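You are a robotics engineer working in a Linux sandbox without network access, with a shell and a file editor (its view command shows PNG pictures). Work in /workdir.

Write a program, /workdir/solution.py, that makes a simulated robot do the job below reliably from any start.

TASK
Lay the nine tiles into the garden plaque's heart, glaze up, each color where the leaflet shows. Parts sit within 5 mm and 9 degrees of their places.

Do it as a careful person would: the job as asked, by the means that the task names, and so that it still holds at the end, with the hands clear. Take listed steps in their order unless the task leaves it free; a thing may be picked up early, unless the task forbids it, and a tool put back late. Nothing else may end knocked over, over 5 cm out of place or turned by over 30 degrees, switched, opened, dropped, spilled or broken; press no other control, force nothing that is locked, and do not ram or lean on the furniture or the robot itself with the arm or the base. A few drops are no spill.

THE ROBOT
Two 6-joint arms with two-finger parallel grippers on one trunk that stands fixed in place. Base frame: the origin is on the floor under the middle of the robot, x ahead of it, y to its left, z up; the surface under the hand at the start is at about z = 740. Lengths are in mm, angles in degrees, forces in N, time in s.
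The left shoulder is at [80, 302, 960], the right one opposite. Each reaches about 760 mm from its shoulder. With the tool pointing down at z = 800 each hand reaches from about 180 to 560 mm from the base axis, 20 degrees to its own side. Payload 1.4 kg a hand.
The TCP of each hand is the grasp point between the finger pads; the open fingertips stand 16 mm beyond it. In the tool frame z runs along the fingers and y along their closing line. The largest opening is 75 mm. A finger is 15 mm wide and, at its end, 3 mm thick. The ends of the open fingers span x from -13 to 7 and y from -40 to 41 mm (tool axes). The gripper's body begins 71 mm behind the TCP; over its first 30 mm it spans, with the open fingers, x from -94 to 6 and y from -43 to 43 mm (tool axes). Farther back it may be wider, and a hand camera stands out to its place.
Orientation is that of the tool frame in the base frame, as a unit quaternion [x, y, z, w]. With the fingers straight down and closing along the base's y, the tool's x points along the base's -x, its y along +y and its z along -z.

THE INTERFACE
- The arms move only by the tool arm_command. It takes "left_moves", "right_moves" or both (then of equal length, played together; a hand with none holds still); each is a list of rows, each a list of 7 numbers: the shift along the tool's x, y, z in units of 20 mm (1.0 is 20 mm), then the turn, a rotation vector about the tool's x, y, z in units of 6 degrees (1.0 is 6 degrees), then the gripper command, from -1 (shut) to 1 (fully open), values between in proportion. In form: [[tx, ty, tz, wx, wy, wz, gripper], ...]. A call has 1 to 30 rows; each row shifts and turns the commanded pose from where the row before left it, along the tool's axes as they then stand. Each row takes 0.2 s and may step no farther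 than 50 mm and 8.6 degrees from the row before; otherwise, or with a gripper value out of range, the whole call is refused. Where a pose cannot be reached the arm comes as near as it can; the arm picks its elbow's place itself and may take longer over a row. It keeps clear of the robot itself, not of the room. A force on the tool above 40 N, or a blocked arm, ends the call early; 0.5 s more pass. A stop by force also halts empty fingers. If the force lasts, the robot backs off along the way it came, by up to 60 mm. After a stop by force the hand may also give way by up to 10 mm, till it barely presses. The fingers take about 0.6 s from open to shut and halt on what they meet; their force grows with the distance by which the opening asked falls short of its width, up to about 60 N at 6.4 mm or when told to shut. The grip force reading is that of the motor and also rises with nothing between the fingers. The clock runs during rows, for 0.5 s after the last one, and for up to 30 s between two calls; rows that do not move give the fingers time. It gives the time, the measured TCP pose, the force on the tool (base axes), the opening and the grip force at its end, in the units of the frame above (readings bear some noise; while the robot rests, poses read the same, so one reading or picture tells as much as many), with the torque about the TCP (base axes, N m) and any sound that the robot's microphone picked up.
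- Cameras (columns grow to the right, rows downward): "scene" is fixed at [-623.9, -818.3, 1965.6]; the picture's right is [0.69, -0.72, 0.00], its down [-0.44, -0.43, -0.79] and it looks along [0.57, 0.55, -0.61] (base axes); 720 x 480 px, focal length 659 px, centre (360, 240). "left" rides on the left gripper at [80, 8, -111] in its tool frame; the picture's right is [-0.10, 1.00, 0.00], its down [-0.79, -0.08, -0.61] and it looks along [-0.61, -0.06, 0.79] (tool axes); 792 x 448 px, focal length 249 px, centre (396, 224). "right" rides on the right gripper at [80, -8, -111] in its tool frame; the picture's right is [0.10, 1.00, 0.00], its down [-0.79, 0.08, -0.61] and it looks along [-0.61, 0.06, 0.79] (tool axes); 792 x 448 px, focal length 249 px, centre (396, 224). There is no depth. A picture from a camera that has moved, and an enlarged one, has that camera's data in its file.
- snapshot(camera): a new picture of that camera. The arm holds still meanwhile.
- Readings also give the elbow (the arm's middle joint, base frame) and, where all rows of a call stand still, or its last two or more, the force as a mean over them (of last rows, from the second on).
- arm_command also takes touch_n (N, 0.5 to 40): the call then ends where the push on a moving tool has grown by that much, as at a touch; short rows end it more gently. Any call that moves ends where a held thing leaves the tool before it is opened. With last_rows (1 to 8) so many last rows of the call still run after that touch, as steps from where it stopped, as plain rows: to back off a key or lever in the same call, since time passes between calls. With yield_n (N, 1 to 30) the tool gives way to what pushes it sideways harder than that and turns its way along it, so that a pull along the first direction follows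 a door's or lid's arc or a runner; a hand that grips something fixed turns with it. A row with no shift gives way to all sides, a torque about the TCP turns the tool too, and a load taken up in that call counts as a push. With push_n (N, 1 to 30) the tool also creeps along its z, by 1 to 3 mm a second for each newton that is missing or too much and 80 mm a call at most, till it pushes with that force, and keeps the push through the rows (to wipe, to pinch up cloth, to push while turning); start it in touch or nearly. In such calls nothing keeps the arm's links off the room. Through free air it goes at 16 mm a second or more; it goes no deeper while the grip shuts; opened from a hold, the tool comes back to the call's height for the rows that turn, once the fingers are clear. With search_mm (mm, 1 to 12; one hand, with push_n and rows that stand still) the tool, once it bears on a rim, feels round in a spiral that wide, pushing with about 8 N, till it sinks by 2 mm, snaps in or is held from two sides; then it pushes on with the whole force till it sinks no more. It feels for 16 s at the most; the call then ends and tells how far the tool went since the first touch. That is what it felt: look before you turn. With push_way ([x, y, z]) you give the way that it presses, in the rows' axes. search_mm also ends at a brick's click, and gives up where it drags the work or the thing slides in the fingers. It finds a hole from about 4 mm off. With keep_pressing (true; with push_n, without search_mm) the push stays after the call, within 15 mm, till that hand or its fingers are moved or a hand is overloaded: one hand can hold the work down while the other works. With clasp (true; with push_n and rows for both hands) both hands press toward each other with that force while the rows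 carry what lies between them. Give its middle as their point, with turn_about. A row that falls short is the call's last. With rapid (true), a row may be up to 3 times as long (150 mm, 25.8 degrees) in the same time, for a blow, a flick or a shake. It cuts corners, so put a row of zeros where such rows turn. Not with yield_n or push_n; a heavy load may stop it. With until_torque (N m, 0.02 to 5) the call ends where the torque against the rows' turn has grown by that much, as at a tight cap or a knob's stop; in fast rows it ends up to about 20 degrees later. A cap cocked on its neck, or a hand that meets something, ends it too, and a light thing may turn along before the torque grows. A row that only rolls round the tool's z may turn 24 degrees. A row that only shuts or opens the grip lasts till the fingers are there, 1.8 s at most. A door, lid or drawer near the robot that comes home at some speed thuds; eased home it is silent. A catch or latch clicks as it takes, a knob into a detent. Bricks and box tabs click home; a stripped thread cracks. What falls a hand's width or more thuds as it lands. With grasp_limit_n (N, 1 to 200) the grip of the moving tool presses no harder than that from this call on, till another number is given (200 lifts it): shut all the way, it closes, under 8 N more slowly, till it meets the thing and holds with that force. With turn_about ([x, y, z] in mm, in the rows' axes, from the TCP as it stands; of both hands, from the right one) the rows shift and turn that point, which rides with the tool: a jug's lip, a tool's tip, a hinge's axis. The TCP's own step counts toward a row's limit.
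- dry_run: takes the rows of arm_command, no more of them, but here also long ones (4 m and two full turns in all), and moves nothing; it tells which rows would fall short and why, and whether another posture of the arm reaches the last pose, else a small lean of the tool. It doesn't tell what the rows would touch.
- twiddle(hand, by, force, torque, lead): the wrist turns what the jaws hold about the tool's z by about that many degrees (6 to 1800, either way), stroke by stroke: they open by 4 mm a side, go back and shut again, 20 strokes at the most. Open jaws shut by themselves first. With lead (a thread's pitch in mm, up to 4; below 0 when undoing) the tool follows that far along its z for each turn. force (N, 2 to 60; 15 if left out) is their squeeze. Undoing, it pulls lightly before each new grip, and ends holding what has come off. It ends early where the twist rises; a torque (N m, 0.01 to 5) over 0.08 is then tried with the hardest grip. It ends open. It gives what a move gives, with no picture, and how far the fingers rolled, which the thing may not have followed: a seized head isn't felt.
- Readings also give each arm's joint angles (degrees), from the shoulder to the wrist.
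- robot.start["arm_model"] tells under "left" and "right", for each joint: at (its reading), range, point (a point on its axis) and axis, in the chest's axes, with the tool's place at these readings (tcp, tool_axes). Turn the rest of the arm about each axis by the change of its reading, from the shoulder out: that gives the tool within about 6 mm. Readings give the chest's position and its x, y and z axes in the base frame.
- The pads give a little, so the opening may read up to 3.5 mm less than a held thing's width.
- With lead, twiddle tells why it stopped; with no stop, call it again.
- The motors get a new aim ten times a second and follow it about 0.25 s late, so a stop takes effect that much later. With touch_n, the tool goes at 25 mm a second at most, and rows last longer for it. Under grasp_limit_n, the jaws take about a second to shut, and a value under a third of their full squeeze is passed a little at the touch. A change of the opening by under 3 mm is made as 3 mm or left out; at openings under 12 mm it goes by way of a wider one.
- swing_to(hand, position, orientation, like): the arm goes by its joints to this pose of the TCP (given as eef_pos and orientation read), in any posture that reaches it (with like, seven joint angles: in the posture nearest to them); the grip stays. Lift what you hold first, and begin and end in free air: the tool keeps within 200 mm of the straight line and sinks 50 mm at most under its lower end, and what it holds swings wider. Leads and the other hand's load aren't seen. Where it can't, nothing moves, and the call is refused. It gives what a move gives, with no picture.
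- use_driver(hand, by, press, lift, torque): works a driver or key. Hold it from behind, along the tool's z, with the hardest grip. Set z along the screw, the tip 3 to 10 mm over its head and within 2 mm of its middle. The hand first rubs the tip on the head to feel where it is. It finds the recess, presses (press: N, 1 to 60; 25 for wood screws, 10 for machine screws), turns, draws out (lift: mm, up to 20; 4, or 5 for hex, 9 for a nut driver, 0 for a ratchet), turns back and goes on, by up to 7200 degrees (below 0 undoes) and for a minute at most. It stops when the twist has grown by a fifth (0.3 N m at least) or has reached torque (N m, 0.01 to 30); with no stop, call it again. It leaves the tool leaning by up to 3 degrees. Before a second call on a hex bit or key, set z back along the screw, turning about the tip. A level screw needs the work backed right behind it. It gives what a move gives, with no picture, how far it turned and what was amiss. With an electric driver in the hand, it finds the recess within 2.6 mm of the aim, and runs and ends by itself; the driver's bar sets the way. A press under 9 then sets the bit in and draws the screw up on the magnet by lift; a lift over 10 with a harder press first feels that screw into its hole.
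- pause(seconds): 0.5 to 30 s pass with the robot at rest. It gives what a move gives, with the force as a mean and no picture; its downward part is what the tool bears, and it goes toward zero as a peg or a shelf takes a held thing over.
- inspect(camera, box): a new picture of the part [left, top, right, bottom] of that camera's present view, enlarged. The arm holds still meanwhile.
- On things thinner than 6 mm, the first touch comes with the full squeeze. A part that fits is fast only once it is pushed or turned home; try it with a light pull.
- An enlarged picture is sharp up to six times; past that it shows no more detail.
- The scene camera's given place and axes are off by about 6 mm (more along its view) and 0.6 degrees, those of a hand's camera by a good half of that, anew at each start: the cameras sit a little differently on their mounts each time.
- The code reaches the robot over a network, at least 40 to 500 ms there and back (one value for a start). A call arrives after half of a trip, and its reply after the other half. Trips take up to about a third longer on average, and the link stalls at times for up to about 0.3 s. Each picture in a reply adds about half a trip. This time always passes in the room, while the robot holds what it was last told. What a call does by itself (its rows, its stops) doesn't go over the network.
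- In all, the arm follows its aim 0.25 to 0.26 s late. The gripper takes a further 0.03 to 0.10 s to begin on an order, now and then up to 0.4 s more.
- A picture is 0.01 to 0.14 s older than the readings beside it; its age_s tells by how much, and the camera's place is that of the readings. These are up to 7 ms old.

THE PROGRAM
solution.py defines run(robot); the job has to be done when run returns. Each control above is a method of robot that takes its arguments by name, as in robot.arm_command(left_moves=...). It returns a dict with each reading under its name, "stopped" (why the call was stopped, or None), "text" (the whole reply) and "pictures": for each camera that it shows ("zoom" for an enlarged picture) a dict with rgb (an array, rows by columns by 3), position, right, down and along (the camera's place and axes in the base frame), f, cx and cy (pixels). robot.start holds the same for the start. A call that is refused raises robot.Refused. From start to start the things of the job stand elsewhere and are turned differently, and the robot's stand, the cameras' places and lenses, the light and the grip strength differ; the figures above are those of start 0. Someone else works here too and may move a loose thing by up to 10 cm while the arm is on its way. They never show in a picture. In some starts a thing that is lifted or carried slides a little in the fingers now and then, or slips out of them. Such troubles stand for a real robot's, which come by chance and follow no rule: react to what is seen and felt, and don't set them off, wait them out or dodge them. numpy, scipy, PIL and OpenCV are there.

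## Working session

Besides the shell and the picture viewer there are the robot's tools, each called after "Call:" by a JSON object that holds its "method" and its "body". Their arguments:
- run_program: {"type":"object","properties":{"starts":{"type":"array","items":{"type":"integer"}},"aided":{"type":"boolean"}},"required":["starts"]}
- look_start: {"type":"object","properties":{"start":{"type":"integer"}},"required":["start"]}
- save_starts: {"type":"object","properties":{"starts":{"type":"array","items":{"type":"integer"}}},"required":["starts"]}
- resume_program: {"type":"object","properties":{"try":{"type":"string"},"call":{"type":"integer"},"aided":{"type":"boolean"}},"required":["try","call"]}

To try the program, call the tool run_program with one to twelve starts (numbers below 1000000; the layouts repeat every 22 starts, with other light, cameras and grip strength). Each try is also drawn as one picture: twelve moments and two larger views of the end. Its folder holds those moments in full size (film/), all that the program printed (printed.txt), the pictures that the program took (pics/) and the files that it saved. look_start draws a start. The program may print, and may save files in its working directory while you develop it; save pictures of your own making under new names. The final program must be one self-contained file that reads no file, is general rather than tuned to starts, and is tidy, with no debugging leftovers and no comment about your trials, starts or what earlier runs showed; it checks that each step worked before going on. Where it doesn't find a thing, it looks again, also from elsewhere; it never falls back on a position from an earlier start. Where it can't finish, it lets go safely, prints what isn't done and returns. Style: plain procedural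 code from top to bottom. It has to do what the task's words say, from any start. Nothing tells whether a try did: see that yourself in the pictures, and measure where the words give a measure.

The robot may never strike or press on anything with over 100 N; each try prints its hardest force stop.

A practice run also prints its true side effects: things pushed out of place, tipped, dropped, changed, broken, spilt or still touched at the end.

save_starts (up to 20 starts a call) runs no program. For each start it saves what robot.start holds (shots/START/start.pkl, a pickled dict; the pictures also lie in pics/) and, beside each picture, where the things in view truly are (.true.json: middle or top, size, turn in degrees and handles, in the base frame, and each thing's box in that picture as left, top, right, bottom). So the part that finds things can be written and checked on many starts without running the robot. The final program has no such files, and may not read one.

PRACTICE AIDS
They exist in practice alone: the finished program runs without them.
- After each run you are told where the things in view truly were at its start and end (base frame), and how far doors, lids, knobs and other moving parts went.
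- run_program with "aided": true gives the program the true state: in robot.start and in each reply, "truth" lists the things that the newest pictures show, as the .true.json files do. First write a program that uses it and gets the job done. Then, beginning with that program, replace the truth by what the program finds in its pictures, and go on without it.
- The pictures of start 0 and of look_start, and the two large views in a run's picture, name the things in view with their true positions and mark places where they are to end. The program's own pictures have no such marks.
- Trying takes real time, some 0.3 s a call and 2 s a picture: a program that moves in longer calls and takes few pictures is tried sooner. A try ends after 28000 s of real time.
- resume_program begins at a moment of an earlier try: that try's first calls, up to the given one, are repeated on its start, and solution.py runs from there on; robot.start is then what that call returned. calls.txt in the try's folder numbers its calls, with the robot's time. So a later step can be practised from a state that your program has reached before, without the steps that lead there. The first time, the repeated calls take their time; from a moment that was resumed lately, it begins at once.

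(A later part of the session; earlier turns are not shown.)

```bash
cd /workdir; cat src/a_core.py src/b_vision.py
```

```text
from contextlib import suppress
from copy import copy
from functools import partial
from itertools import product
from types import SimpleNamespace as Record

import cv2
import numpy as np
from scipy.optimize import least_squares, minimize
from scipy.spatial import ConvexHull
from scipy.spatial.distance import cdist
from scipy.spatial.transform import Rotation

TABLE = 740.0
UP = np.array([0.0, 0.0, 1.0])


# ---------------------------------------------------------------- frames

def pose(position=(0, 0, 0), turn=(0, 0, 0)):
    frame = np.eye(4)
    frame[:3, :3] = cv2.Rodrigues(np.radians(np.asarray(turn, float)))[0]
    frame[:3, 3] = position
    return frame


def apply(frame, points):
    return points @ frame[:3, :3].T + frame[:3, 3]


def inverse(frame):
    return np.linalg.inv(frame)


def nudged(frame, step):
    """The frame shifted by step[:3] and turned about its own origin by step[3:], in base axes."""
    moved = pose(turn=step[3:]) @ frame
    moved[:3, 3] = frame[:3, 3] + step[:3]
    return moved


def shifted(frame, shift):
    return pose(shift) @ frame


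def between(a, b):
    """The step that nudges frame a onto frame b."""
    turn = Rotation.from_matrix(b[:3, :3] @ a[:3, :3].T).as_rotvec(degrees=True)
    return np.r_[b[:3, 3] - a[:3, 3], turn]


def direction(angle):
    return np.array([np.cos(np.radians(angle)), np.sin(np.radians(angle)), 0.0])


def bearing(vector):
    return np.degrees(np.arctan2(vector[1], vector[0]))


def tool_pose(position, heading, lean):
    """Fingers down, closing across the heading, their tips leaning out along it."""
    return pose(position, (0, 0, heading)) @ pose(turn=(0, 180 - lean, 0))


# ---------------------------------------------------------------- arm kinematics

SIDE = {"left": 1, "right": -1}
UPPER_ARM, FOREARM, CRANK = 264.0, np.hypot(245, 60), np.arctan2(60, 245)
JOINT_LOW = np.array([-148, -88, 27, -88, 2, -118])
JOINT_HIGH = np.array([173, 118, 160, 88, 178, 118])
# The robot keeps its hands' outermost points, given in the tool frame, clear of its stand's front and top.
BULGES, STAND_FRONT, STAND_TOP = np.array([(80.0, 0, -100), (-80, 40, -50), (-80, -40, -50)]), 195.0, 905.0


def shoulder(hand):
    return np.array([60.0, 300.0 * SIDE[hand], 960.0])


def forward(hand, q):
    s = SIDE[hand]
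    frame = pose(shoulder(hand), (0, 0, -s * q[0]))
    for position, turn in (((20, 0, 0), (0, q[1] - 90, 0)), ((UPPER_ARM, 0, 0), (0, q[2], 0)),
                           ((245, 0, 60), (0, q[3], 0)), ((74, 0, 0), (0, 0, s * (q[4] - 90))),
                           ((166.3, 0, 0), (-s * q[5], 0, 0)), ((0, 0, -44), (0, 90, 0))):
        frame = frame @ pose(position, turn)
    return frame


def backward(hand, tool):
    """Joint angles for a tool pose; out of reach, those of the stretched arm."""
    s = SIDE[hand]
    x, y, z = tool[:3, :3].T
    wrist = tool[:3, 3] - 166.3 * z - 44 * x - shoulder(hand)
    heading = bearing(wrist)
    out, across = direction(heading), direction(heading + 90)
    pitch = np.arctan2(-z[2], z @ out)
    under = -np.sin(pitch) * out - np.cos(pitch) * UP
    reach, height = wrist @ out - 20 - 74 * np.cos(pitch), wrist[2] + 74 * np.sin(pitch)
    bend = np.arccos(np.clip((reach ** 2 + height ** 2 - UPPER_ARM ** 2 - FOREARM ** 2)
                             / (2 * UPPER_ARM * FOREARM), -1, 1))
    raised = np.arctan2(height, reach) + np.arctan2(FOREARM * np.sin(bend), UPPER_ARM + FOREARM * np.cos(bend))
    return np.r_[-s * heading, np.degrees([np.pi / 2 - raised, bend + CRANK, pitch + raised - bend - CRANK,
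                                           np.pi / 2 + s * np.arcsin(np.clip(z @ across, -1, 1)),
                                           -s * np.arctan2(-under @ y, under @ x)])]


def tool_at(arm, q):
    """Where the tool truly is at these joint readings, by the arm's calibration."""
    return nudged(shifted(forward(arm.hand, q + arm.zero), arm.stand), arm.drift)


def joints_at(arm, tool):
    return backward(arm.hand, shifted(nudged(tool, -arm.drift), -arm.stand)) - arm.zero


def strain(arm, tool):
    """How awkward the pose is: near a limit, stretched, or like one that has failed; infinite out of reach."""
    q, bulges = joints_at(arm, tool), apply(tool, BULGES)
    elbow = min(q[2], q[2] + arm.zero[2])
    room = np.maximum(bulges[:, 0] - STAND_FRONT, bulges[:, 2] - STAND_TOP).min()
    spare = min((q - JOINT_LOW).min(), (JOINT_HIGH - q).min(), elbow - JOINT_LOW[2], room / 1.5 + 2)
    failures = sum(np.exp(-(((tool - failed) / (0.4, 0.4, 0.4, 25)) ** 2).sum()) for failed in arm.failures)
    return np.inf if spare < 2 or failures > 2.2 else max(0, 16 - spare) / 5 + max(0, 58 - elbow) / 8 + 5 * failures


# ---------------------------------------------------------------- shapes

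UNIT, GROUT, THICK, ROUNDING, FOOT = 54.0, 1.0, 15.0, 0.9, 1.35
RADIUS, RIM, FLOOR, TIP, PLAY = 120.0, 18.0, 12.0, 94.5, 0.35
PAD, CORNER = np.array([2.0, 0.0, 13.0]), np.array([6.5, 0.0, 15.6])
FINGERTIP = pose(CORNER)


def arc(centre, radius, start, end, step):
    angles = np.radians(np.linspace(start, end, round((end - start) / step) + 1))
    return np.asarray(centre) + radius * np.c_[np.cos(angles), np.sin(angles)]


def sector(centre, start, end):
    return np.vstack([[centre], arc(centre, 1, start, end, 7.5)])


# The leaflet's pattern in its order of laying, in tile units along the heart's straight sides from its tip.
PATTERN = {
    "green": [(1, 0), (2, 0), (2, 1)],
    "blue": [(0, 0), (1, 0), (2, 1), (1, 1)],
    "teal": [(0, 0), (1, 1), (1, 2), (0, 2)],
    "white": [(1, 1), (2, 1), (2, 2), (1, 2)],
    "red": sector((1, 2), 90, 180),
    "pink": sector((1, 2), 0, 90),
    "purple": sector((2, 1), -90, -45),
    "yellow": sector((2, 1), -45, 0),
    "orange": sector((2, 1), 0, 90),
}


def normals_of(outline):
    along = np.roll(outline, -1, 0) - outline
    return np.c_[along[:, 1], -along[:, 0]] / np.linalg.norm(along, axis=1)[:, None]


def inset(outline, by):
    normal = normals_of(outline)
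    before = np.roll(normal, 1, 0)
    return outline - by * (normal + before) / (1 + (normal * before).sum(1))[:, None]


def at_height(outline, z):
    return np.c_[outline, np.full(len(outline), z)]


def prism(outline, low, high):
    return np.vstack([at_height(outline, low), at_height(outline, high)])


def hull_planes(points):
    return np.unique(ConvexHull(points).equations.round(5), axis=0)


def edge_points(a, b, spacing, faces=(UP, UP), needed=0, rounding=0.0):
    """Rows along an edge: point, tangent, its two faces' normals, how many must face the camera, and its radius."""
    a, b = np.asarray(a, float), np.asarray(b, float)
    length = np.linalg.norm(b - a)
    count = max(1, round(length / spacing))
    return [np.r_[a + (b - a) * (k + 0.5) / count, (b - a) / length, faces[0], faces[1], needed, rounding]
            for k in range(count)]


def ring_edges(outline, z, spacing, faces, needed, rounding=0.0):
    return [row for a, b, pair in zip(outline, np.roll(outline, -1, 0), faces)
            for row in edge_points((*a, z), (*b, z), spacing, pair, needed, rounding)]


def wall_edges(outline, low, high, spacing, facing, rounding=0.0):
    """The edges of a prism, or with facing -1 those of a recess."""
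    normals = facing * at_height(normals_of(outline), 0)
    return (ring_edges(outline, high, spacing, [(n, UP) for n in normals], 1, rounding)
            + ring_edges(outline, low, spacing, [(n, -facing * UP) for n in normals], 1 + (facing < 0), rounding))


def outline_points(outline, spacing):
    """Points round the edge of a tile's glaze, and the outward normals there."""
    faces = [(normal, UP) for normal in at_height(normals_of(outline), 0)]
    rows = np.array(ring_edges(outline, THICK / 2, spacing, faces, 0))
    return rows[:, :3], rows[:, 6:9]


def tile_edges(outline):
    """The rounded edges of the glazed body, and those of its bare foot."""
    normals, core = at_height(normals_of(outline), 0), inset(outline, ROUNDING)
    low, high = FOOT + ROUNDING - THICK / 2, THICK / 2 - ROUNDING
    rows = wall_edges(core, low, high, 2.5, 1, ROUNDING)
    rows += ring_edges(inset(outline, 0.8), -THICK / 2, 4, [[0.85 * n - 0.53 * UP] * 2 for n in normals], 1)
    for corner, normal, before in zip(core, normals, np.roll(normals, 1, 0)):
        if normal @ before < 0.9:
            rows += edge_points((*corner, low), (*corner, high), 2.5, (normal, before), 1, ROUNDING)
    return np.array(rows)


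def rests_of(outline, symmetry):
    """The frames in which a tile can rest on a level at height 0: glaze up, glaze down, and standing on a side."""
    rests = [pose(THICK / 2 * UP), pose(THICK / 2 * UP, (180, 0, 0))]
    for a, b, normal in zip(outline, np.roll(outline, -1, 0), normals_of(outline)):
        if a @ (b - a) < 0 < b @ (b - a) and (bearing(normal) + 1) % 360 < 360 / symmetry:
            rests.append(pose(a @ normal * UP, (90, 0, 0)) @ pose(turn=(0, 0, -90 - bearing(normal))))
    return rests


def make_tile(name):
    """A tile about its centre of mass; place is where it belongs in the plaque's frame."""
    outline = inset(UNIT * np.array(PATTERN[name], float), GROUT)
    moments = cv2.moments(outline.astype(np.float32))
    middle = np.array([moments["m10"], moments["m01"]]) / moments["m00"]
    outline = outline - middle
    corners = prism(outline, -THICK / 2, THICK / 2)
    turns = [turn for turn in (0, 90, 180, 270)
             if cdist(apply(pose(turn=(0, 0, turn)), corners), corners).min(1).max() < 0.5]
    return Record(name=name, outline=outline, corners=corners, planes=hull_planes(corners), edges=tile_edges(outline),
                  brim=outline_points(outline, 4)[0], turns=turns, rests=rests_of(outline, len(turns)), height=THICK / 2,
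                  radius=(moments["m00"] / np.pi) ** 0.5, place=pose((*(middle - TIP / 2 ** 0.5), FLOOR + THICK / 2)),
                  pose=None, laid=False, lost=True, steps=0, nudges=0, pulls=0)


def settled(tile, frame, level):
    """The frame let down on the level, in the nearest attitude in which the tile can rest."""
    rest = max(tile.rests, key=lambda rest: rest[2, :3] @ frame[2, :3])
    return pose((*frame[:2, 3], level), (0, 0, bearing((frame @ inverse(rest))[:3, 0]))) @ rest


def standing(tile):
    return abs(tile.pose[2, 2]) < 0.5


def footprint(tile, frame):
    corners = apply(frame, tile.corners)[:, :2]
    return corners[ConvexHull(corners).vertices]


def turned_like(tile, frame, model):
    """Of the frames in which the tile looks the same, the one that is turned most like the model."""
    frames = [frame @ pose(turn=(0, 0, turn)) for turn in tile.turns]
    return max(frames, key=lambda same: same[:3, 0] @ model[:3, 0])


def make_plaque():
    lobe = arc((2, 1), 1, -90, 90, 5)
    heart = inset(UNIT * np.vstack([[(0, 0)], lobe, lobe[-2::-1, ::-1]]), -PLAY) - TIP / 2 ** 0.5
    disc = arc((0, 0), RADIUS, 0, 357, 3)
    return Record(name="plaque", outline=heart, corners=prism(disc[::4], 0, RIM), height=0.0, radius=RADIUS,
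                  planes=hull_planes(prism(disc[::4], 0, FLOOR - 1)), pose=pose(TABLE * UP), lost=False,
                  edges=np.array(wall_edges(heart, FLOOR, RIM, 4, -1) + wall_edges(disc, 0, RIM, 6, 1)))


def make_fingers(width):
    """The fingers' outline as their own camera sees it, in the tool frame."""
    y = width / 2
    lines = np.array([[(6.5, y + 2.65, 14), (6.5, y + 7, -10)], [(4.5, y, 15.6), (-3, y, 15.6)],
                      [(-5, y, 14.8), (-13, y, 6.8)]])
    rows = [row for s in (1, -1) for a, b in lines * (1, s, 1) for row in edge_points(a, b, 0.7)]
    return Record(name="fingers", edges=np.array(rows), pose=np.eye(4))


def hand_hulls(width):
    """Convex pieces that enclose the fingers and the gripper's body, in the tool frame."""
    def ring(s, z, back, thick):
        return [(x, s * (width / 2 + y), z) for x in (back, 7.5) for y in (-0.7, thick)]

    hulls = [ring(s, 16.7, -5, 3.2) + ring(s, -12, -33, 8) for s in (1, -1)]
    hulls += [ring(s, -12, -33, 8) + ring(s, -66, -88, 34) + ring(s, -76, -94, 34) for s in (1, -1)]
    hulls.append([(x, y, z) for x in (-96, 8) for y in (-54, 54) for z in (-62, -125)])
    return [np.array(hull, float) for hull in hulls]


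# ---------------------------------------------------------------- seeing

# Hue, its tolerance, and the least saturation of each glaze and of the tiles' bare backs.
HUES = {"red": (357, 16, 0.2), "orange": (20, 18, 0.15), "yellow": (47, 18, 0.15), "green": (138, 30, 0.33),
        "teal": (189, 20, 0.2), "blue": (222, 24, 0.2), "purple": (262, 28, 0.15), "pink": (333, 24, 0.08),
        "clay": (38, 22, 0.04)}
SAME_SHAPE = (("red", "pink", "orange"), ("purple", "yellow"))
ANY_TURN, SLIGHT_TURN = range(0, 360, 6), range(-9, 10, 3)
SEEN, SURE = 0.62, 0.8

# How far a fit may move a thing or a camera, in mm along and degrees about the base axes.
LEVEL = np.array([1, 1, 1e-3, 1e-3, 1e-3, 1])
FREE = np.array([1, 1, 1, 2, 2, 2])
FIXED = np.full(6, 1e-3)
CALIBRATED = np.array([2.5, 2.5, 2.5, 0.4, 0.4, 0.4])


def make_view(picture, camera, tool=None, width=None):
    """A picture with its camera; free marks the pixels that the hand does not cover."""
    view = Record(image=np.array(picture["rgb"], np.uint8), f=picture["f"], camera=camera, distances=None,
                  centre=np.array([picture["cx"], picture["cy"]]) - 0.5, creases=True)
    view.free = np.zeros(view.image.shape[:2], np.uint8)
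    view.free[3:-3, 3:-3] = 1
    for hull in hand_hulls(width) if tool is not None else ():
        pixels = project(view, apply(tool, hull))[0]
        cv2.fillConvexPoly(view.free, cv2.convexHull(pixels.round().astype(np.int32)), 0)
    return view


def project(view, points):
    local = (points - view.camera[:3, 3]) @ view.camera[:3, :3]
    depth = np.maximum(local[:, 2], 1.0)
    return view.f * local[:, :2] / depth[:, None] + view.centre, depth


def at_level(view, pixel, z):
    ray = view.camera[:3, :3] @ np.r_[(pixel - view.centre) / view.f, 1]
    return view.camera[:3, 3] + ray * (z - view.camera[2, 3]) / ray[2]


def look_up(image, pixels):
    grid = pixels.clip(-9, 9999).astype(np.float32).reshape(len(pixels), -1, 2)
    return np.float32(cv2.remap(image, grid, None, cv2.INTER_LINEAR)).reshape(pixels.shape[:-1] + image.shape[2:])


def inside(outline, points):
    a, b = outline[None], np.roll(outline, -1, 0)[None]
    x, y = points[:, :1], points[:, 1:2]
    crosses = (a[..., 1] > y) != (b[..., 1] > y)
    at = a[..., 0] + (y - a[..., 1]) * (b[..., 0] - a[..., 0]) / np.where(crosses, b[..., 1] - a[..., 1], 1)
    return (crosses & (x < at)).sum(1) % 2 == 1


def hidden(body, eye, points):
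    """Which of the points the body hides from the eye."""
    back = inverse(body.pose)
    eye, points = apply(back, eye), apply(back, points)
    start = points @ body.planes[:, :3].T + body.planes[:, 3] - 0.3
    rate = (eye - points) @ body.planes[:, :3].T
    t = -start / np.where(np.abs(rate) < 1e-9, 1e-9, rate)
    covered = np.where(rate < 0, t, 0).max(1).clip(0) < np.where(rate >= 0, t, 1).min(1).clip(None, 1)
    if body.name == "plaque":
        low = points[:, 2] < RIM - 1
        rim = points[low] + (eye - points[low]) * ((RIM - points[low, 2]) / (eye[2] - points[low, 2]))[:, None]
        covered[low] = (np.hypot(*rim[:, :2].T) < RADIUS - 1) & ~inside(body.outline, rim)
    return covered


def sunk(tile, others):
    """Whether the tile's pose has it reach into the plaque or into another tile."""
    core = apply(tile.pose, np.vstack([tile.brim * (0.8, 0.8, z) for z in (-0.55, 0.55)]))
    return any(hidden(other, tile.pose[:3, 3] + 500 * UP * (other.name == "plaque"), core).any()
               for other in others if other is not tile and not other.lost)


def in_sight(view, points, others):
    """Which of the points are in the picture, and hidden neither by the hand nor by one of the bodies."""
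    pixels, depth = project(view, points)
    seen = (depth > 20) & (look_up(view.free, pixels) > 0)
    for other in others:
        if other.pose is not None and seen.any():
            seen[seen] = ~hidden(other, view.camera[:3, 3], points[seen])
    return seen


def mostly_shown(view, tile, others):
    return in_sight(view, apply(tile.pose, tile.brim), [other for other in others if other is not tile]).mean() > 0.6


def facing_edges(view, body, frame):
    """The edges that face the camera, rounded ones at the line where they show; creases show both their faces."""
    rows = body.edges.copy()
    ray = apply(inverse(frame), view.camera[:3, 3]) - rows[:, :3]
    ray /= np.linalg.norm(ray, axis=1)[:, None]
    seen = sum((ray * rows[:, k:k + 3]).sum(1) > 0.03 for k in (6, 9))
    crease, grazed = rows[:, 6:9] + rows[:, 9:12], np.cross(rows[:, 3:6], ray)
    outward = np.where(seen[:, None] == 1, grazed * np.sign((grazed * crease).sum(1))[:, None], crease)
    rows[:, :3] += rows[:, 13:] * outward / (np.linalg.norm(outward, axis=1)[:, None] + 1e-9)
    return rows[(seen >= rows[:, 12]) & (view.creases | (seen < 2))]


def visible_edges(view, body, others):
    rows = facing_edges(view, body, body.pose)
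    others = [other for other in others if other is not body or body.name == "plaque"]
    return rows[in_sight(view, apply(body.pose, rows[:, :3]), others)]


def edge_geometry(view, frame, rows):
    """Edge points in space and in the picture, their normals there, and pixels along these per mm of shift."""
    points = apply(frame, rows[:, :3])
    pixels, depth = project(view, points)
    along = project(view, points + 0.5 * rows[:, 3:6] @ frame[:3, :3].T)[0] - pixels
    normal = along[:, ::-1] * (1, -1) / (np.linalg.norm(along, axis=1)[:, None] + 1e-9)
    slope = np.c_[normal * view.f, -(normal * (pixels - view.centre)).sum(1)] / depth[:, None]
    return points, pixels, normal, slope @ view.camera[:3, :3].T


def find_edges(view, pixels, normal, window):
    """Offset along each normal to the likeliest colour step, and how clear that step is."""
    offsets = np.arange(-np.ceil(window) - 5, np.ceil(window) + 6)
    line = pixels[:, None] + normal[:, None] * offsets[None, :, None]
    along = normal[:, None, ::-1] * (-1, 1)
    profile = sum(look_up(view.image, line + k * along) for k in range(-2, 3)) / 5
    rise = np.linalg.norm(profile[:, 2:] - profile[:, :-2], axis=2) / 2
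    rise = rise[:, 3:-3] - 0.8 * np.minimum(rise[:, :-6], rise[:, 6:])
    before, peak, after, offsets = rise[:, :-2], rise[:, 1:-1], rise[:, 2:], offsets[5:-5]
    merit = ((peak >= before) & (peak > after) & (peak > 1.5)) * peak / (np.abs(peak) + 6)
    merit *= np.exp(-2 * (offsets / window) ** 2)
    row, best = np.arange(len(pixels)), merit.argmax(1)
    a, b, c = before[row, best], peak[row, best], after[row, best]
    fine = np.clip(0.5 * (a - c) / np.minimum(a - 2 * b + c, -1e-6), -0.5, 0.5)
    return offsets[best] + fine, (merit[row, best] > 0) * b / (np.abs(b) + 3)


def fit(view, bodies, spreads, camera_spread, others, windows):
    """Move the camera and the bodies onto the picture's edges; spreads say how far each may be off (mm, degrees)."""
    start = [view.camera] + [body.pose for body in bodies]
    prior = 1 / np.concatenate([camera_spread, *spreads]) ** 2
    for window in windows:
        matches = []
        for k, body in enumerate(bodies):
            rows = visible_edges(view, body, others)
            if len(rows):
                _, pixels, normal, _ = edge_geometry(view, body.pose, rows)
                offset, weight = find_edges(view, pixels, normal, window)
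                matches.append((k, rows, pixels + offset[:, None] * normal, weight))
        scale = max(0.6, window / 4)
        for _ in range(3):
            now = [view.camera] + [body.pose for body in bodies]
            stiffness = np.diag(prior)
            pull = prior * np.concatenate([between(a, b) for a, b in zip(now, start)])
            for k, rows, found, weight in matches:
                points, pixels, normal, slope = edge_geometry(view, bodies[k].pose, rows)
                miss = ((found - pixels) * normal).sum(1)
                weight = weight / (1 + (miss / scale) ** 2) ** 2 / (4 * scale ** 2)
                levers = [np.c_[slope, np.radians(np.cross(points - frame[:3, 3], slope))]
                          for frame in (view.camera, bodies[k].pose)]
                jacobian, columns = np.c_[-levers[0], levers[1]], np.r_[0:6, 6 * k + 6:6 * k + 12]
                stiffness[np.ix_(columns, columns)] += (jacobian.T * weight) @ jacobian
                pull[columns] += jacobian.T @ (weight * miss)
            steps = np.linalg.solve(stiffness, pull).reshape(-1, 6)
            view.camera = nudged(view.camera, steps[0])
            for body, step in zip(bodies, steps[1:]):
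                body.pose = nudged(body.pose, step)


def narrowing(view, point, reach):
    """Search windows in pixels that narrow down from reach mm at the point."""
    widest = min(30.0, reach * view.f / project(view, point[None])[1][0])
    return np.geomspace(max(widest, 4), 2, 3 + int(widest > 6) + int(widest > 12))


def support(view, body, others, clear=0.3):
    """The share of the body's visible edges that the picture bears out; less where few are visible."""
    rows = visible_edges(view, body, others)
    if len(rows) == 0:
        return 0.0
    _, pixels, normal, slope = edge_geometry(view, body.pose, rows)
    offset, weight = find_edges(view, pixels, normal, 3)
    good = (np.abs(offset) < np.maximum(1.0, 0.4 * np.linalg.norm(slope, axis=1))) & (weight > clear)
    return good.sum() / max(len(rows), min(45, 0.18 * len(body.edges)))


def edge_distances(view):
    """For each of twelve directions, every pixel's distance to an edge that faces that way, in eighths of a pixel."""
    if view.distances is None:
        smooth = cv2.GaussianBlur(np.float32(view.image), (0, 0), 0.9)
        gx, gy = cv2.Sobel(smooth, -1, 1, 0), cv2.Sobel(smooth, -1, 0, 1)
        strongest = np.argmax(gx ** 2 + gy ** 2, axis=2)[..., None]
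        gx, gy = (np.take_along_axis(g, strongest, 2)[..., 0] for g in (gx, gy))
        edges = cv2.Canny(gx.astype(np.int16), gy.astype(np.int16), 14, 30, L2gradient=True) > 0
        angle = np.degrees(np.arctan2(gy, gx))
        blanks = (np.uint8(~edges | (np.abs((angle - a + 90) % 180 - 90) > 18)) for a in range(0, 180, 15))
        view.distances = [np.uint8(8 * cv2.distanceTransform(blank, cv2.DIST_L2, 3).clip(0, 31)) for blank in blanks]
    return view.distances


def slide(view, body, frames, reach, slack):
    """Slide the body's outline in each frame over the picture; gives (score, pixel of its origin, frame), best first."""
    middle = project(view, frames[0][None, :3, 3])[0][0]
    corner = middle.round().astype(int)
    span = int(np.abs(project(view, apply(frames[0], body.edges[:, :3]))[0] - middle).max().clip(0, 300) * 1.5)
    half = span + reach
    cut = np.array([[1.0, 0, half - corner[0]], [0, 1, half - corner[1]]])
    merits, unseen = np.uint8(250 * np.exp(-(np.arange(256) / 8 / slack) ** 2)), 75
    maps = [cv2.warpAffine(np.where(view.free, merits[distances], np.uint8(unseen)), cut, (2 * half + 1,) * 2,
                           flags=cv2.INTER_NEAREST, borderValue=unseen) for distances in edge_distances(view)]
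    found = []
    for frame in frames:
        rows = facing_edges(view, body, frame)
        _, pixels, normal, _ = edge_geometry(view, frame, rows[::1 + len(rows) // 90])
        ways = np.round(bearing(normal.T) / 15).astype(int) % 12
        places = (pixels - corner + span).round().clip(0, 2 * span).astype(int)
        score = np.zeros((2 * reach + 1,) * 2, np.uint16)
        for way, (x, y) in zip(ways, places):
            score += maps[way][y:y + 2 * reach + 1, x:x + 2 * reach + 1]
        _, best, _, where = cv2.minMaxLoc(score)
        found.append((best / len(ways), project(view, frame[None, :3, 3])[0][0] + where - reach, frame))
    return sorted(found, key=lambda item: -item[0])
```

```bash
cd /workdir; cat src/c_find.py src/d_move.py
```

```text
def likeness(colours, name, pale=1.0):
    """How well RGB colours suit the named thing, from 0 to 1; a saturation above pale will do for any glaze."""
    hue, saturation, value = np.moveaxis(cv2.cvtColor(colours / np.float32(255), cv2.COLOR_RGB2HSV), -1, 0)
    if name == "plaque":
        return np.clip((0.2 - saturation) / 0.08, 0, 1) * (value > 0.3) * (value < 0.85)
    if name == "white":
        return np.clip((0.2 - saturation) / 0.08, 0, 1) * np.clip((value - 0.35) / 0.45, 0, 1)
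    middle, width, palest = HUES[name]
    off = np.abs((hue - middle + 180) % 360 - 180)
    suits = np.clip(2 - 2 * off / width, 0, 1) * np.clip((saturation - min(pale, palest)) / 0.1, 0, 1) * (value > 0.2)
    return suits * (saturation < 0.24) if name == "clay" else suits


def likely_spots(view, body, count, colour=None):
    """Frames on the table where a patch of the body's size and colour stands out, each with its merit."""
    x, y = np.meshgrid(np.arange(150, 870, 4.0), np.arange(-720, 720, 4.0))
    points = np.stack([x, y, np.full(x.shape, TABLE + THICK - 3)], -1)
    pixels, depth = project(view, points.reshape(-1, 3))
    pixels = pixels.reshape(*x.shape, 2)
    seen = (look_up(view.free, pixels) > 0) & (depth.reshape(x.shape) > 20)
    patch = np.float32(likeness(look_up(view.image, pixels), colour or body.name) * seen)
    inner, outer = (cv2.GaussianBlur(patch, (0, 0), body.radius * k / 4) for k in (0.5, 1.3))
    merit = inner - outer
    spots = []
    for _ in range(count):
        _, best, _, (column, row) = cv2.minMaxLoc(merit)
        if best > 0.04:
            spots.append((best, pose((*points[row, column, :2], TABLE + body.height))))
        cv2.circle(merit, (column, row), int(body.radius * 0.4), 0, -1)
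    return spots


def silhouette(view, points):
    corners = project(view, points)[0].clip(-2000, 3000).round().astype(np.int32)
    return cv2.fillConvexPoly(np.zeros_like(view.free), cv2.convexHull(corners), 1) & view.free > 0


def share_of(view, mask, name):
    colours = view.image[mask]
    return likeness(colours[None, ::1 + len(colours) // 2000], name, 0.2).mean() if len(colours) else 0.0


def colour_match(view, tile):
    """From 0.3 to 1, how well the tile shows its own glaze, and bare clay on top just if it lies glaze down."""
    side = np.sign(apply(inverse(tile.pose), view.camera[:3, 3])[2])
    face = silhouette(view, apply(tile.pose, at_height(tile.outline, side * THICK / 2)))
    bare = share_of(view, face, "clay") > share_of(view, face, tile.name) + 0.1
    if bare != (side < 0) and not standing(tile) or not mostly_shown(view, tile, []):
        return 0.3
    glazed = silhouette(view, apply(tile.pose, tile.corners)) & ~(face & (side < 0))
    names = next((names for names in SAME_SHAPE if tile.name in names), [tile.name])
    shares = {name: share_of(view, glazed, name) for name in names}
    return min(1.0, 0.3 + 2 * shares[tile.name] + 0.4 * (side < 0)) if max(shares, key=shares.get) == tile.name else 0.3


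def search(view, body, frame, turns, reach, settle=np.asarray):
    """The frame turned, settled, and slid level by up to reach mm to where the picture suggests the body; best first."""
    scale = view.f / project(view, frame[None, :3, 3])[1][0]
    frames = [settle(nudged(frame, np.r_[0, 0, 0, 0, 0, turn])) for turn in turns]
    slack = max(1.5, turns.step * body.radius * scale / 100)
    found = slide(view, body, frames, int(min(reach * scale, 110)) + 2, slack)
    return [shifted(frame, at_level(view, pixel, frame[2, 3]) - frame[:3, 3]) for _, pixel, frame in found]


def best_fit(view, tile, frames, spread, camera_spread, others, windows):
    """Fit the tile from each of the frames; leaves it and the camera at the best fit and gives its support."""
    given, best = view.camera, (0.0, view.camera, tile.pose)
    for frame in frames:
        view.camera, tile.pose = given, frame
        fit(view, [tile], [spread], camera_spread, others, windows)
        score = support(view, tile, others) * (0.75 if sunk(tile, others) else 1)
        best = max(best, (score, view.camera, tile.pose), key=lambda item: item[0])
    score, view.camera, tile.pose = best
    return score


def best_camera(view, plaque, cameras, spread, others, windows):
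    """Fit the camera to the plaque from each of these poses until one suits; leaves it at the best and gives its support."""
    best = (0.0, view.camera)
    for view.camera in cameras:
        fit(view, [plaque], [FIXED], spread, others, windows)
        best = max(best, (support(view, plaque, others), view.camera), key=lambda item: item[0])
        if best[0] > 0.88:
            break
    score, view.camera = best
    return score


def cameras_near(view, plaque):
    """Poses that the camera may have if it is up to some 15 mm off."""
    given = view.camera
    yield given
    for rise in 0, 5, -5, 10, -10:
        view.camera = raised = shifted(given, rise * UP)
        yield plaque.pose @ inverse(search(view, plaque, plaque.pose, range(0, 1, 2), 15)[0]) @ raised


def cameras_anywhere(view, plaque):
    """Poses that the camera may have against a plaque that lies anywhere on the table."""
    given = view.camera
    for tilt in (0, 0), (3, 0), (-3, 0), (0, 3), (0, -3), (4, 4), (-4, -4), (4, -4), (-4, 4):
        view.camera = tilted = nudged(given, np.r_[0, 0, 0, tilt, 0])
        spots = [spot for _, spot in likely_spots(view, plaque, 2)] + [plaque.pose] * plaque.lost
        spots = [search(view, plaque, spot, ANY_TURN, 110)[0] for spot in spots]
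        for frame in [frame for spot in spots for frame in search(view, plaque, spot, ANY_TURN, 30)[:2]]:
            yield plaque.pose @ inverse(frame) @ tilted


def find_plaque(view, plaque, riders):
    """Search the whole view for the plaque with the tiles that lie in it; gives the support and where it appears."""
    given, laden = view.camera, copy(plaque)
    for tile in riders:
        glaze = apply(inverse(plaque.pose) @ tile.pose, at_height(inset(tile.outline, 0.5), 0))[:, :2]
        laden.edges = np.vstack([laden.edges, *ring_edges(glaze, FLOOR + THICK + 0.4, 4, [(UP, UP)] * len(glaze), 0)])
    cameras = cameras_anywhere(view, laden)
    score = best_camera(view, laden, cameras, [20, 20, 15, 4, 4, 4], [plaque, *riders], (20, 16, 12, 8, 5, 3, 2))
    found = given @ inverse(view.camera) @ plaque.pose
    return score, pose((*found[:2, 3], TABLE), (0, 0, bearing(found[:3, 0])))


# ---------------------------------------------------------------- moving

SAFE = TABLE + 125.0
OPEN = 75.0
FRICTION = np.array([0, 0.95, 0, 0.35, 0, 0])


class Setback(Exception):
    """A step did not go as planned."""


def stated_camera(picture):
    frame = pose(picture["position"])
    frame[:3, :3] = Rotation.from_matrix(np.c_[picture["right"], picture["down"], picture["along"]]).as_matrix()
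    return frame


def make_arm(robot, hand):
    q = np.delete(robot.start["arm_model"][hand]["at"], 2)
    mount = inverse(forward(hand, q)) @ stated_camera(robot.start["pictures"][hand])
    return Record(hand=hand, q=q, aim=q, command=forward(hand, q), grip=1.0, width=OPEN, parked=False, held=None,
                  hold=None, zero=np.zeros(6), stand=np.zeros(3), drift=np.zeros(6), mount=mount, sightings=[],
                  gains=np.ones(3), goal=None, failures=[])


def tool_of(arm):
    return tool_at(arm, arm.q)


def jacobian(arm, q, hold=np.eye(4)):
    """Shift and turn of a frame that rides on the tool, per degree of each joint."""
    here = tool_at(arm, q) @ hold
    return np.array([between(here, tool_at(arm, q + 0.1 * unit) @ hold) / 0.1 for unit in np.eye(6)]).T


def take_readings(arm, reply):
    """The joint readings are coarse, so the TCP reading refines them."""
    arm.q = np.delete(reply[arm.hand + "_joint angles"], 2)
    slope = jacobian(arm, arm.q)[:3]
    miss = reply[arm.hand + "_eef_pos"] - forward(arm.hand, arm.q)[:3, 3]
    arm.q = arm.q + slope.T @ np.linalg.solve(slope @ slope.T + 25 * np.eye(3), miss)
    arm.width = reply[arm.hand + "_gripper_width"]


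def row_to(arm, frame):
    """The row from the commanded pose to the frame, rounded as the robot rounds it so that no error piles up."""
    step = between(np.eye(4), inverse(arm.command) @ frame)
    shift, turn = step[:3].round(1), step[3:].round(2)
    arm.command = arm.command @ pose(shift, turn)
    return [*(shift / 20).tolist(), *(turn / 6).tolist(), float(arm.grip)]


def send(cell, arm, aims, **options):
    """Command the joint aims one after the other, in rows short enough for the interface."""
    rows = []
    for aim in aims:
        step = between(arm.command, forward(arm.hand, aim))
        count = int(max(np.linalg.norm(step[:3]) / 45, np.linalg.norm(step[3:]) / 7.8)) + 1
        rows += [row_to(arm, forward(arm.hand, q)) for q in np.linspace(arm.aim, aim, count + 1)[1:]]
        arm.aim = aim
    for first in range(0, len(rows), 30):
        reply = cell.robot.arm_command(**{arm.hand + "_moves": rows[first:first + 30]}, **options)
        take_readings(arm, reply)
        if reply["stopped"] or "out of reach" in reply["text"]:
            for each in cell.arms:
                each.aim, each.command = each.q, forward(each.hand, each.q)
            raise Setback(f"{arm.hand} arm: {(reply['stopped'] or 'out of reach').split(';')[0]}")


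def resting_aim(arm):
    """The present aim, but for the shoulder one that leaves its strong friction nothing to hold."""
    load = arm.held.radius ** 2 / 3000 if arm.held else 0
    return np.where((0, 1, 0, 0, 0, 0), arm.q - 0.05 - load, arm.aim)


def set_fingers(cell, arm, width, **options):
    arm.grip = min(1, 2 * width / OPEN - 1)
    send(cell, arm, [arm.aim] * 3, **options)


def eased(count):
    return 0.5 - 0.5 * np.cos(np.linspace(0, np.pi, count + 1)[1:])


def swing_coordinates(arm, tool):
    """Radius, azimuth and height about the shoulder, and the tool's attitude against that azimuth."""
    offset = tool[:3, 3] - shoulder(arm.hand)
    attitude = pose(turn=(0, 0, -bearing(offset))) @ tool @ pose(turn=(0, -180, 0))
    return np.r_[np.hypot(*offset[:2]), bearing(offset), offset[2],
                 Rotation.from_matrix(attitude[:3, :3]).as_euler("ZYX", degrees=True)]


def swing_pose(arm, radius, azimuth, height, turn, lean, roll):
    """The pose at these coordinates, drawn in toward the shoulder as far as reach demands."""
    attitude = pose(turn=(0, 0, azimuth + turn)) @ pose(turn=(0, lean, 0)) @ pose(turn=(roll, 0, 0))
    for shorter in np.arange(radius, radius - 300, -3.0):
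        tool = shifted(attitude @ pose(turn=(0, 180, 0)), shoulder(arm.hand) + shorter * direction(azimuth) + height * UP)
        if joints_at(arm, tool)[2] + arm.zero[2] > JOINT_LOW[2]:
            break
    return tool


def within_limits(q):
    return np.clip(q, JOINT_LOW - (0, 0, 4, 0, 0, 0), JOINT_HIGH)


def travel(cell, arm, goal):
    """Swing the tool to the goal, with its height and attitude changing evenly on the way."""
    arm.parked = False
    a, b = swing_coordinates(arm, tool_of(arm)), swing_coordinates(arm, goal)
    rows = 1.6 * np.linalg.norm((b - a) / (42, 4.5, 42, 7, 7, 7))
    stops = np.linspace(a, b, int(rows / 24) + 2)
    for a, b in zip(stops, stops[1:]):
        count = int(rows / (len(stops) - 1)) + 4
        aims = [within_limits(joints_at(arm, swing_pose(arm, *(a + (b - a) * t)))) for t in eased(count)]
        send(cell, arm, aims + aims[-1:] * 2)


def joint_steps(slope, miss, axes, joints):
    """The turns of these joints alone that undo the miss along these axes."""
    steps = np.zeros(6)
    steps[joints] = np.linalg.solve(slope[np.ix_(axes, joints)], miss[axes])
    return steps


def hoist(cell, arm, goal, hold=np.eye(4)):
    """Take a frame that rides on the tool a short way to the goal; the elbow, which would stick and slip, rests."""
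    q = arm.q
    for _ in range(4):
        q = q + joint_steps(jacobian(arm, q, hold), between(tool_at(arm, q) @ hold, goal), [0, 1, 2, 5], [0, 1, 3, 5])
    start = resting_aim(arm) + np.sign(q - arm.q) * FRICTION
    aims = [within_limits(start + (q - arm.q) * t) for t in eased(int(abs(q[1] - arm.q[1]) / 1.5) + 4)]
    send(cell, arm, aims + aims[-1:])


def rise(cell, arm, height):
    """Take the TCP straight up to the height, if it is lower."""
    tool = tool_of(arm)
    if tool[2, 3] < height - 8:
        hoist(cell, arm, shifted(tool, (height - tool[2, 3]) * UP))


def trim(cell, arm, goal, hold, across, upward, rounds=8):
    """Bring a frame that rides on the tool to the goal, within so many mm across and upward.

    The light joints move it across while a shiver frees them of friction; a jolt of the shoulder sets its height.
    """
    for _ in range(rounds):
        miss, slope = between(tool_of(arm) @ hold, goal), jacobian(arm, arm.q, hold)
        resting = abs(resting_aim(arm) - arm.aim)[1] < 0.6 or upward == np.inf
        if resting and max(np.hypot(*miss[:2]), abs(miss[5])) < across and abs(miss[2]) < upward:
            return
        step = joint_steps(slope, miss, [0, 1, 2, 5], [0, 1, 3, 5])[1]
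        step = np.clip(0.85 * step, -0.7, 0.7) * (abs(step * slope[2, 1]) > 0.9 * upward)
        aim = resting_aim(arm) + 0.8 * joint_steps(slope, miss - step * slope[:, 1], [0, 1, 5], [0, 3, 5])
        jolt = 1.4 * np.sign(step) + 1.7 * step
        send(cell, arm, [within_limits(aim + (0, j, 0, 0, 0, shiver))
                         for j, shiver in ((jolt, 1), (step, -1), (step, 0.7), (step, 0))])


def anchor(cell, arm):
    """Rows are relative, so state the commanded pose outright now and then, in free air."""
    quaternion = Rotation.from_matrix(arm.command[:3, :3]).as_quat()
    with suppress(cell.robot.Refused):
        take_readings(arm, cell.robot.swing_to(hand=arm.hand, position=arm.command[:3, 3].tolist(),
                                               orientation=quaternion.tolist(), like=np.insert(arm.aim, 2, 0).tolist()))


def park(cell, arm):
    if not arm.parked:
        rise(cell, arm, SAFE)
        travel(cell, arm, tool_pose((300, 500 * SIDE[arm.hand], 950), 30 * SIDE[arm.hand], 0))
        arm.parked = True


def fly(cell, arm, goal, opening=OPEN):
    """Take the empty hand to a goal in free air, with the other arm out of its way."""
    for other in cell.arms:
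        if other is not arm:
            park(cell, other)
    rise(cell, arm, SAFE)
    arm.drift, arm.grip = np.zeros(6), 2 * opening / OPEN - 1
    travel(cell, arm, goal)
    anchor(cell, arm)
```

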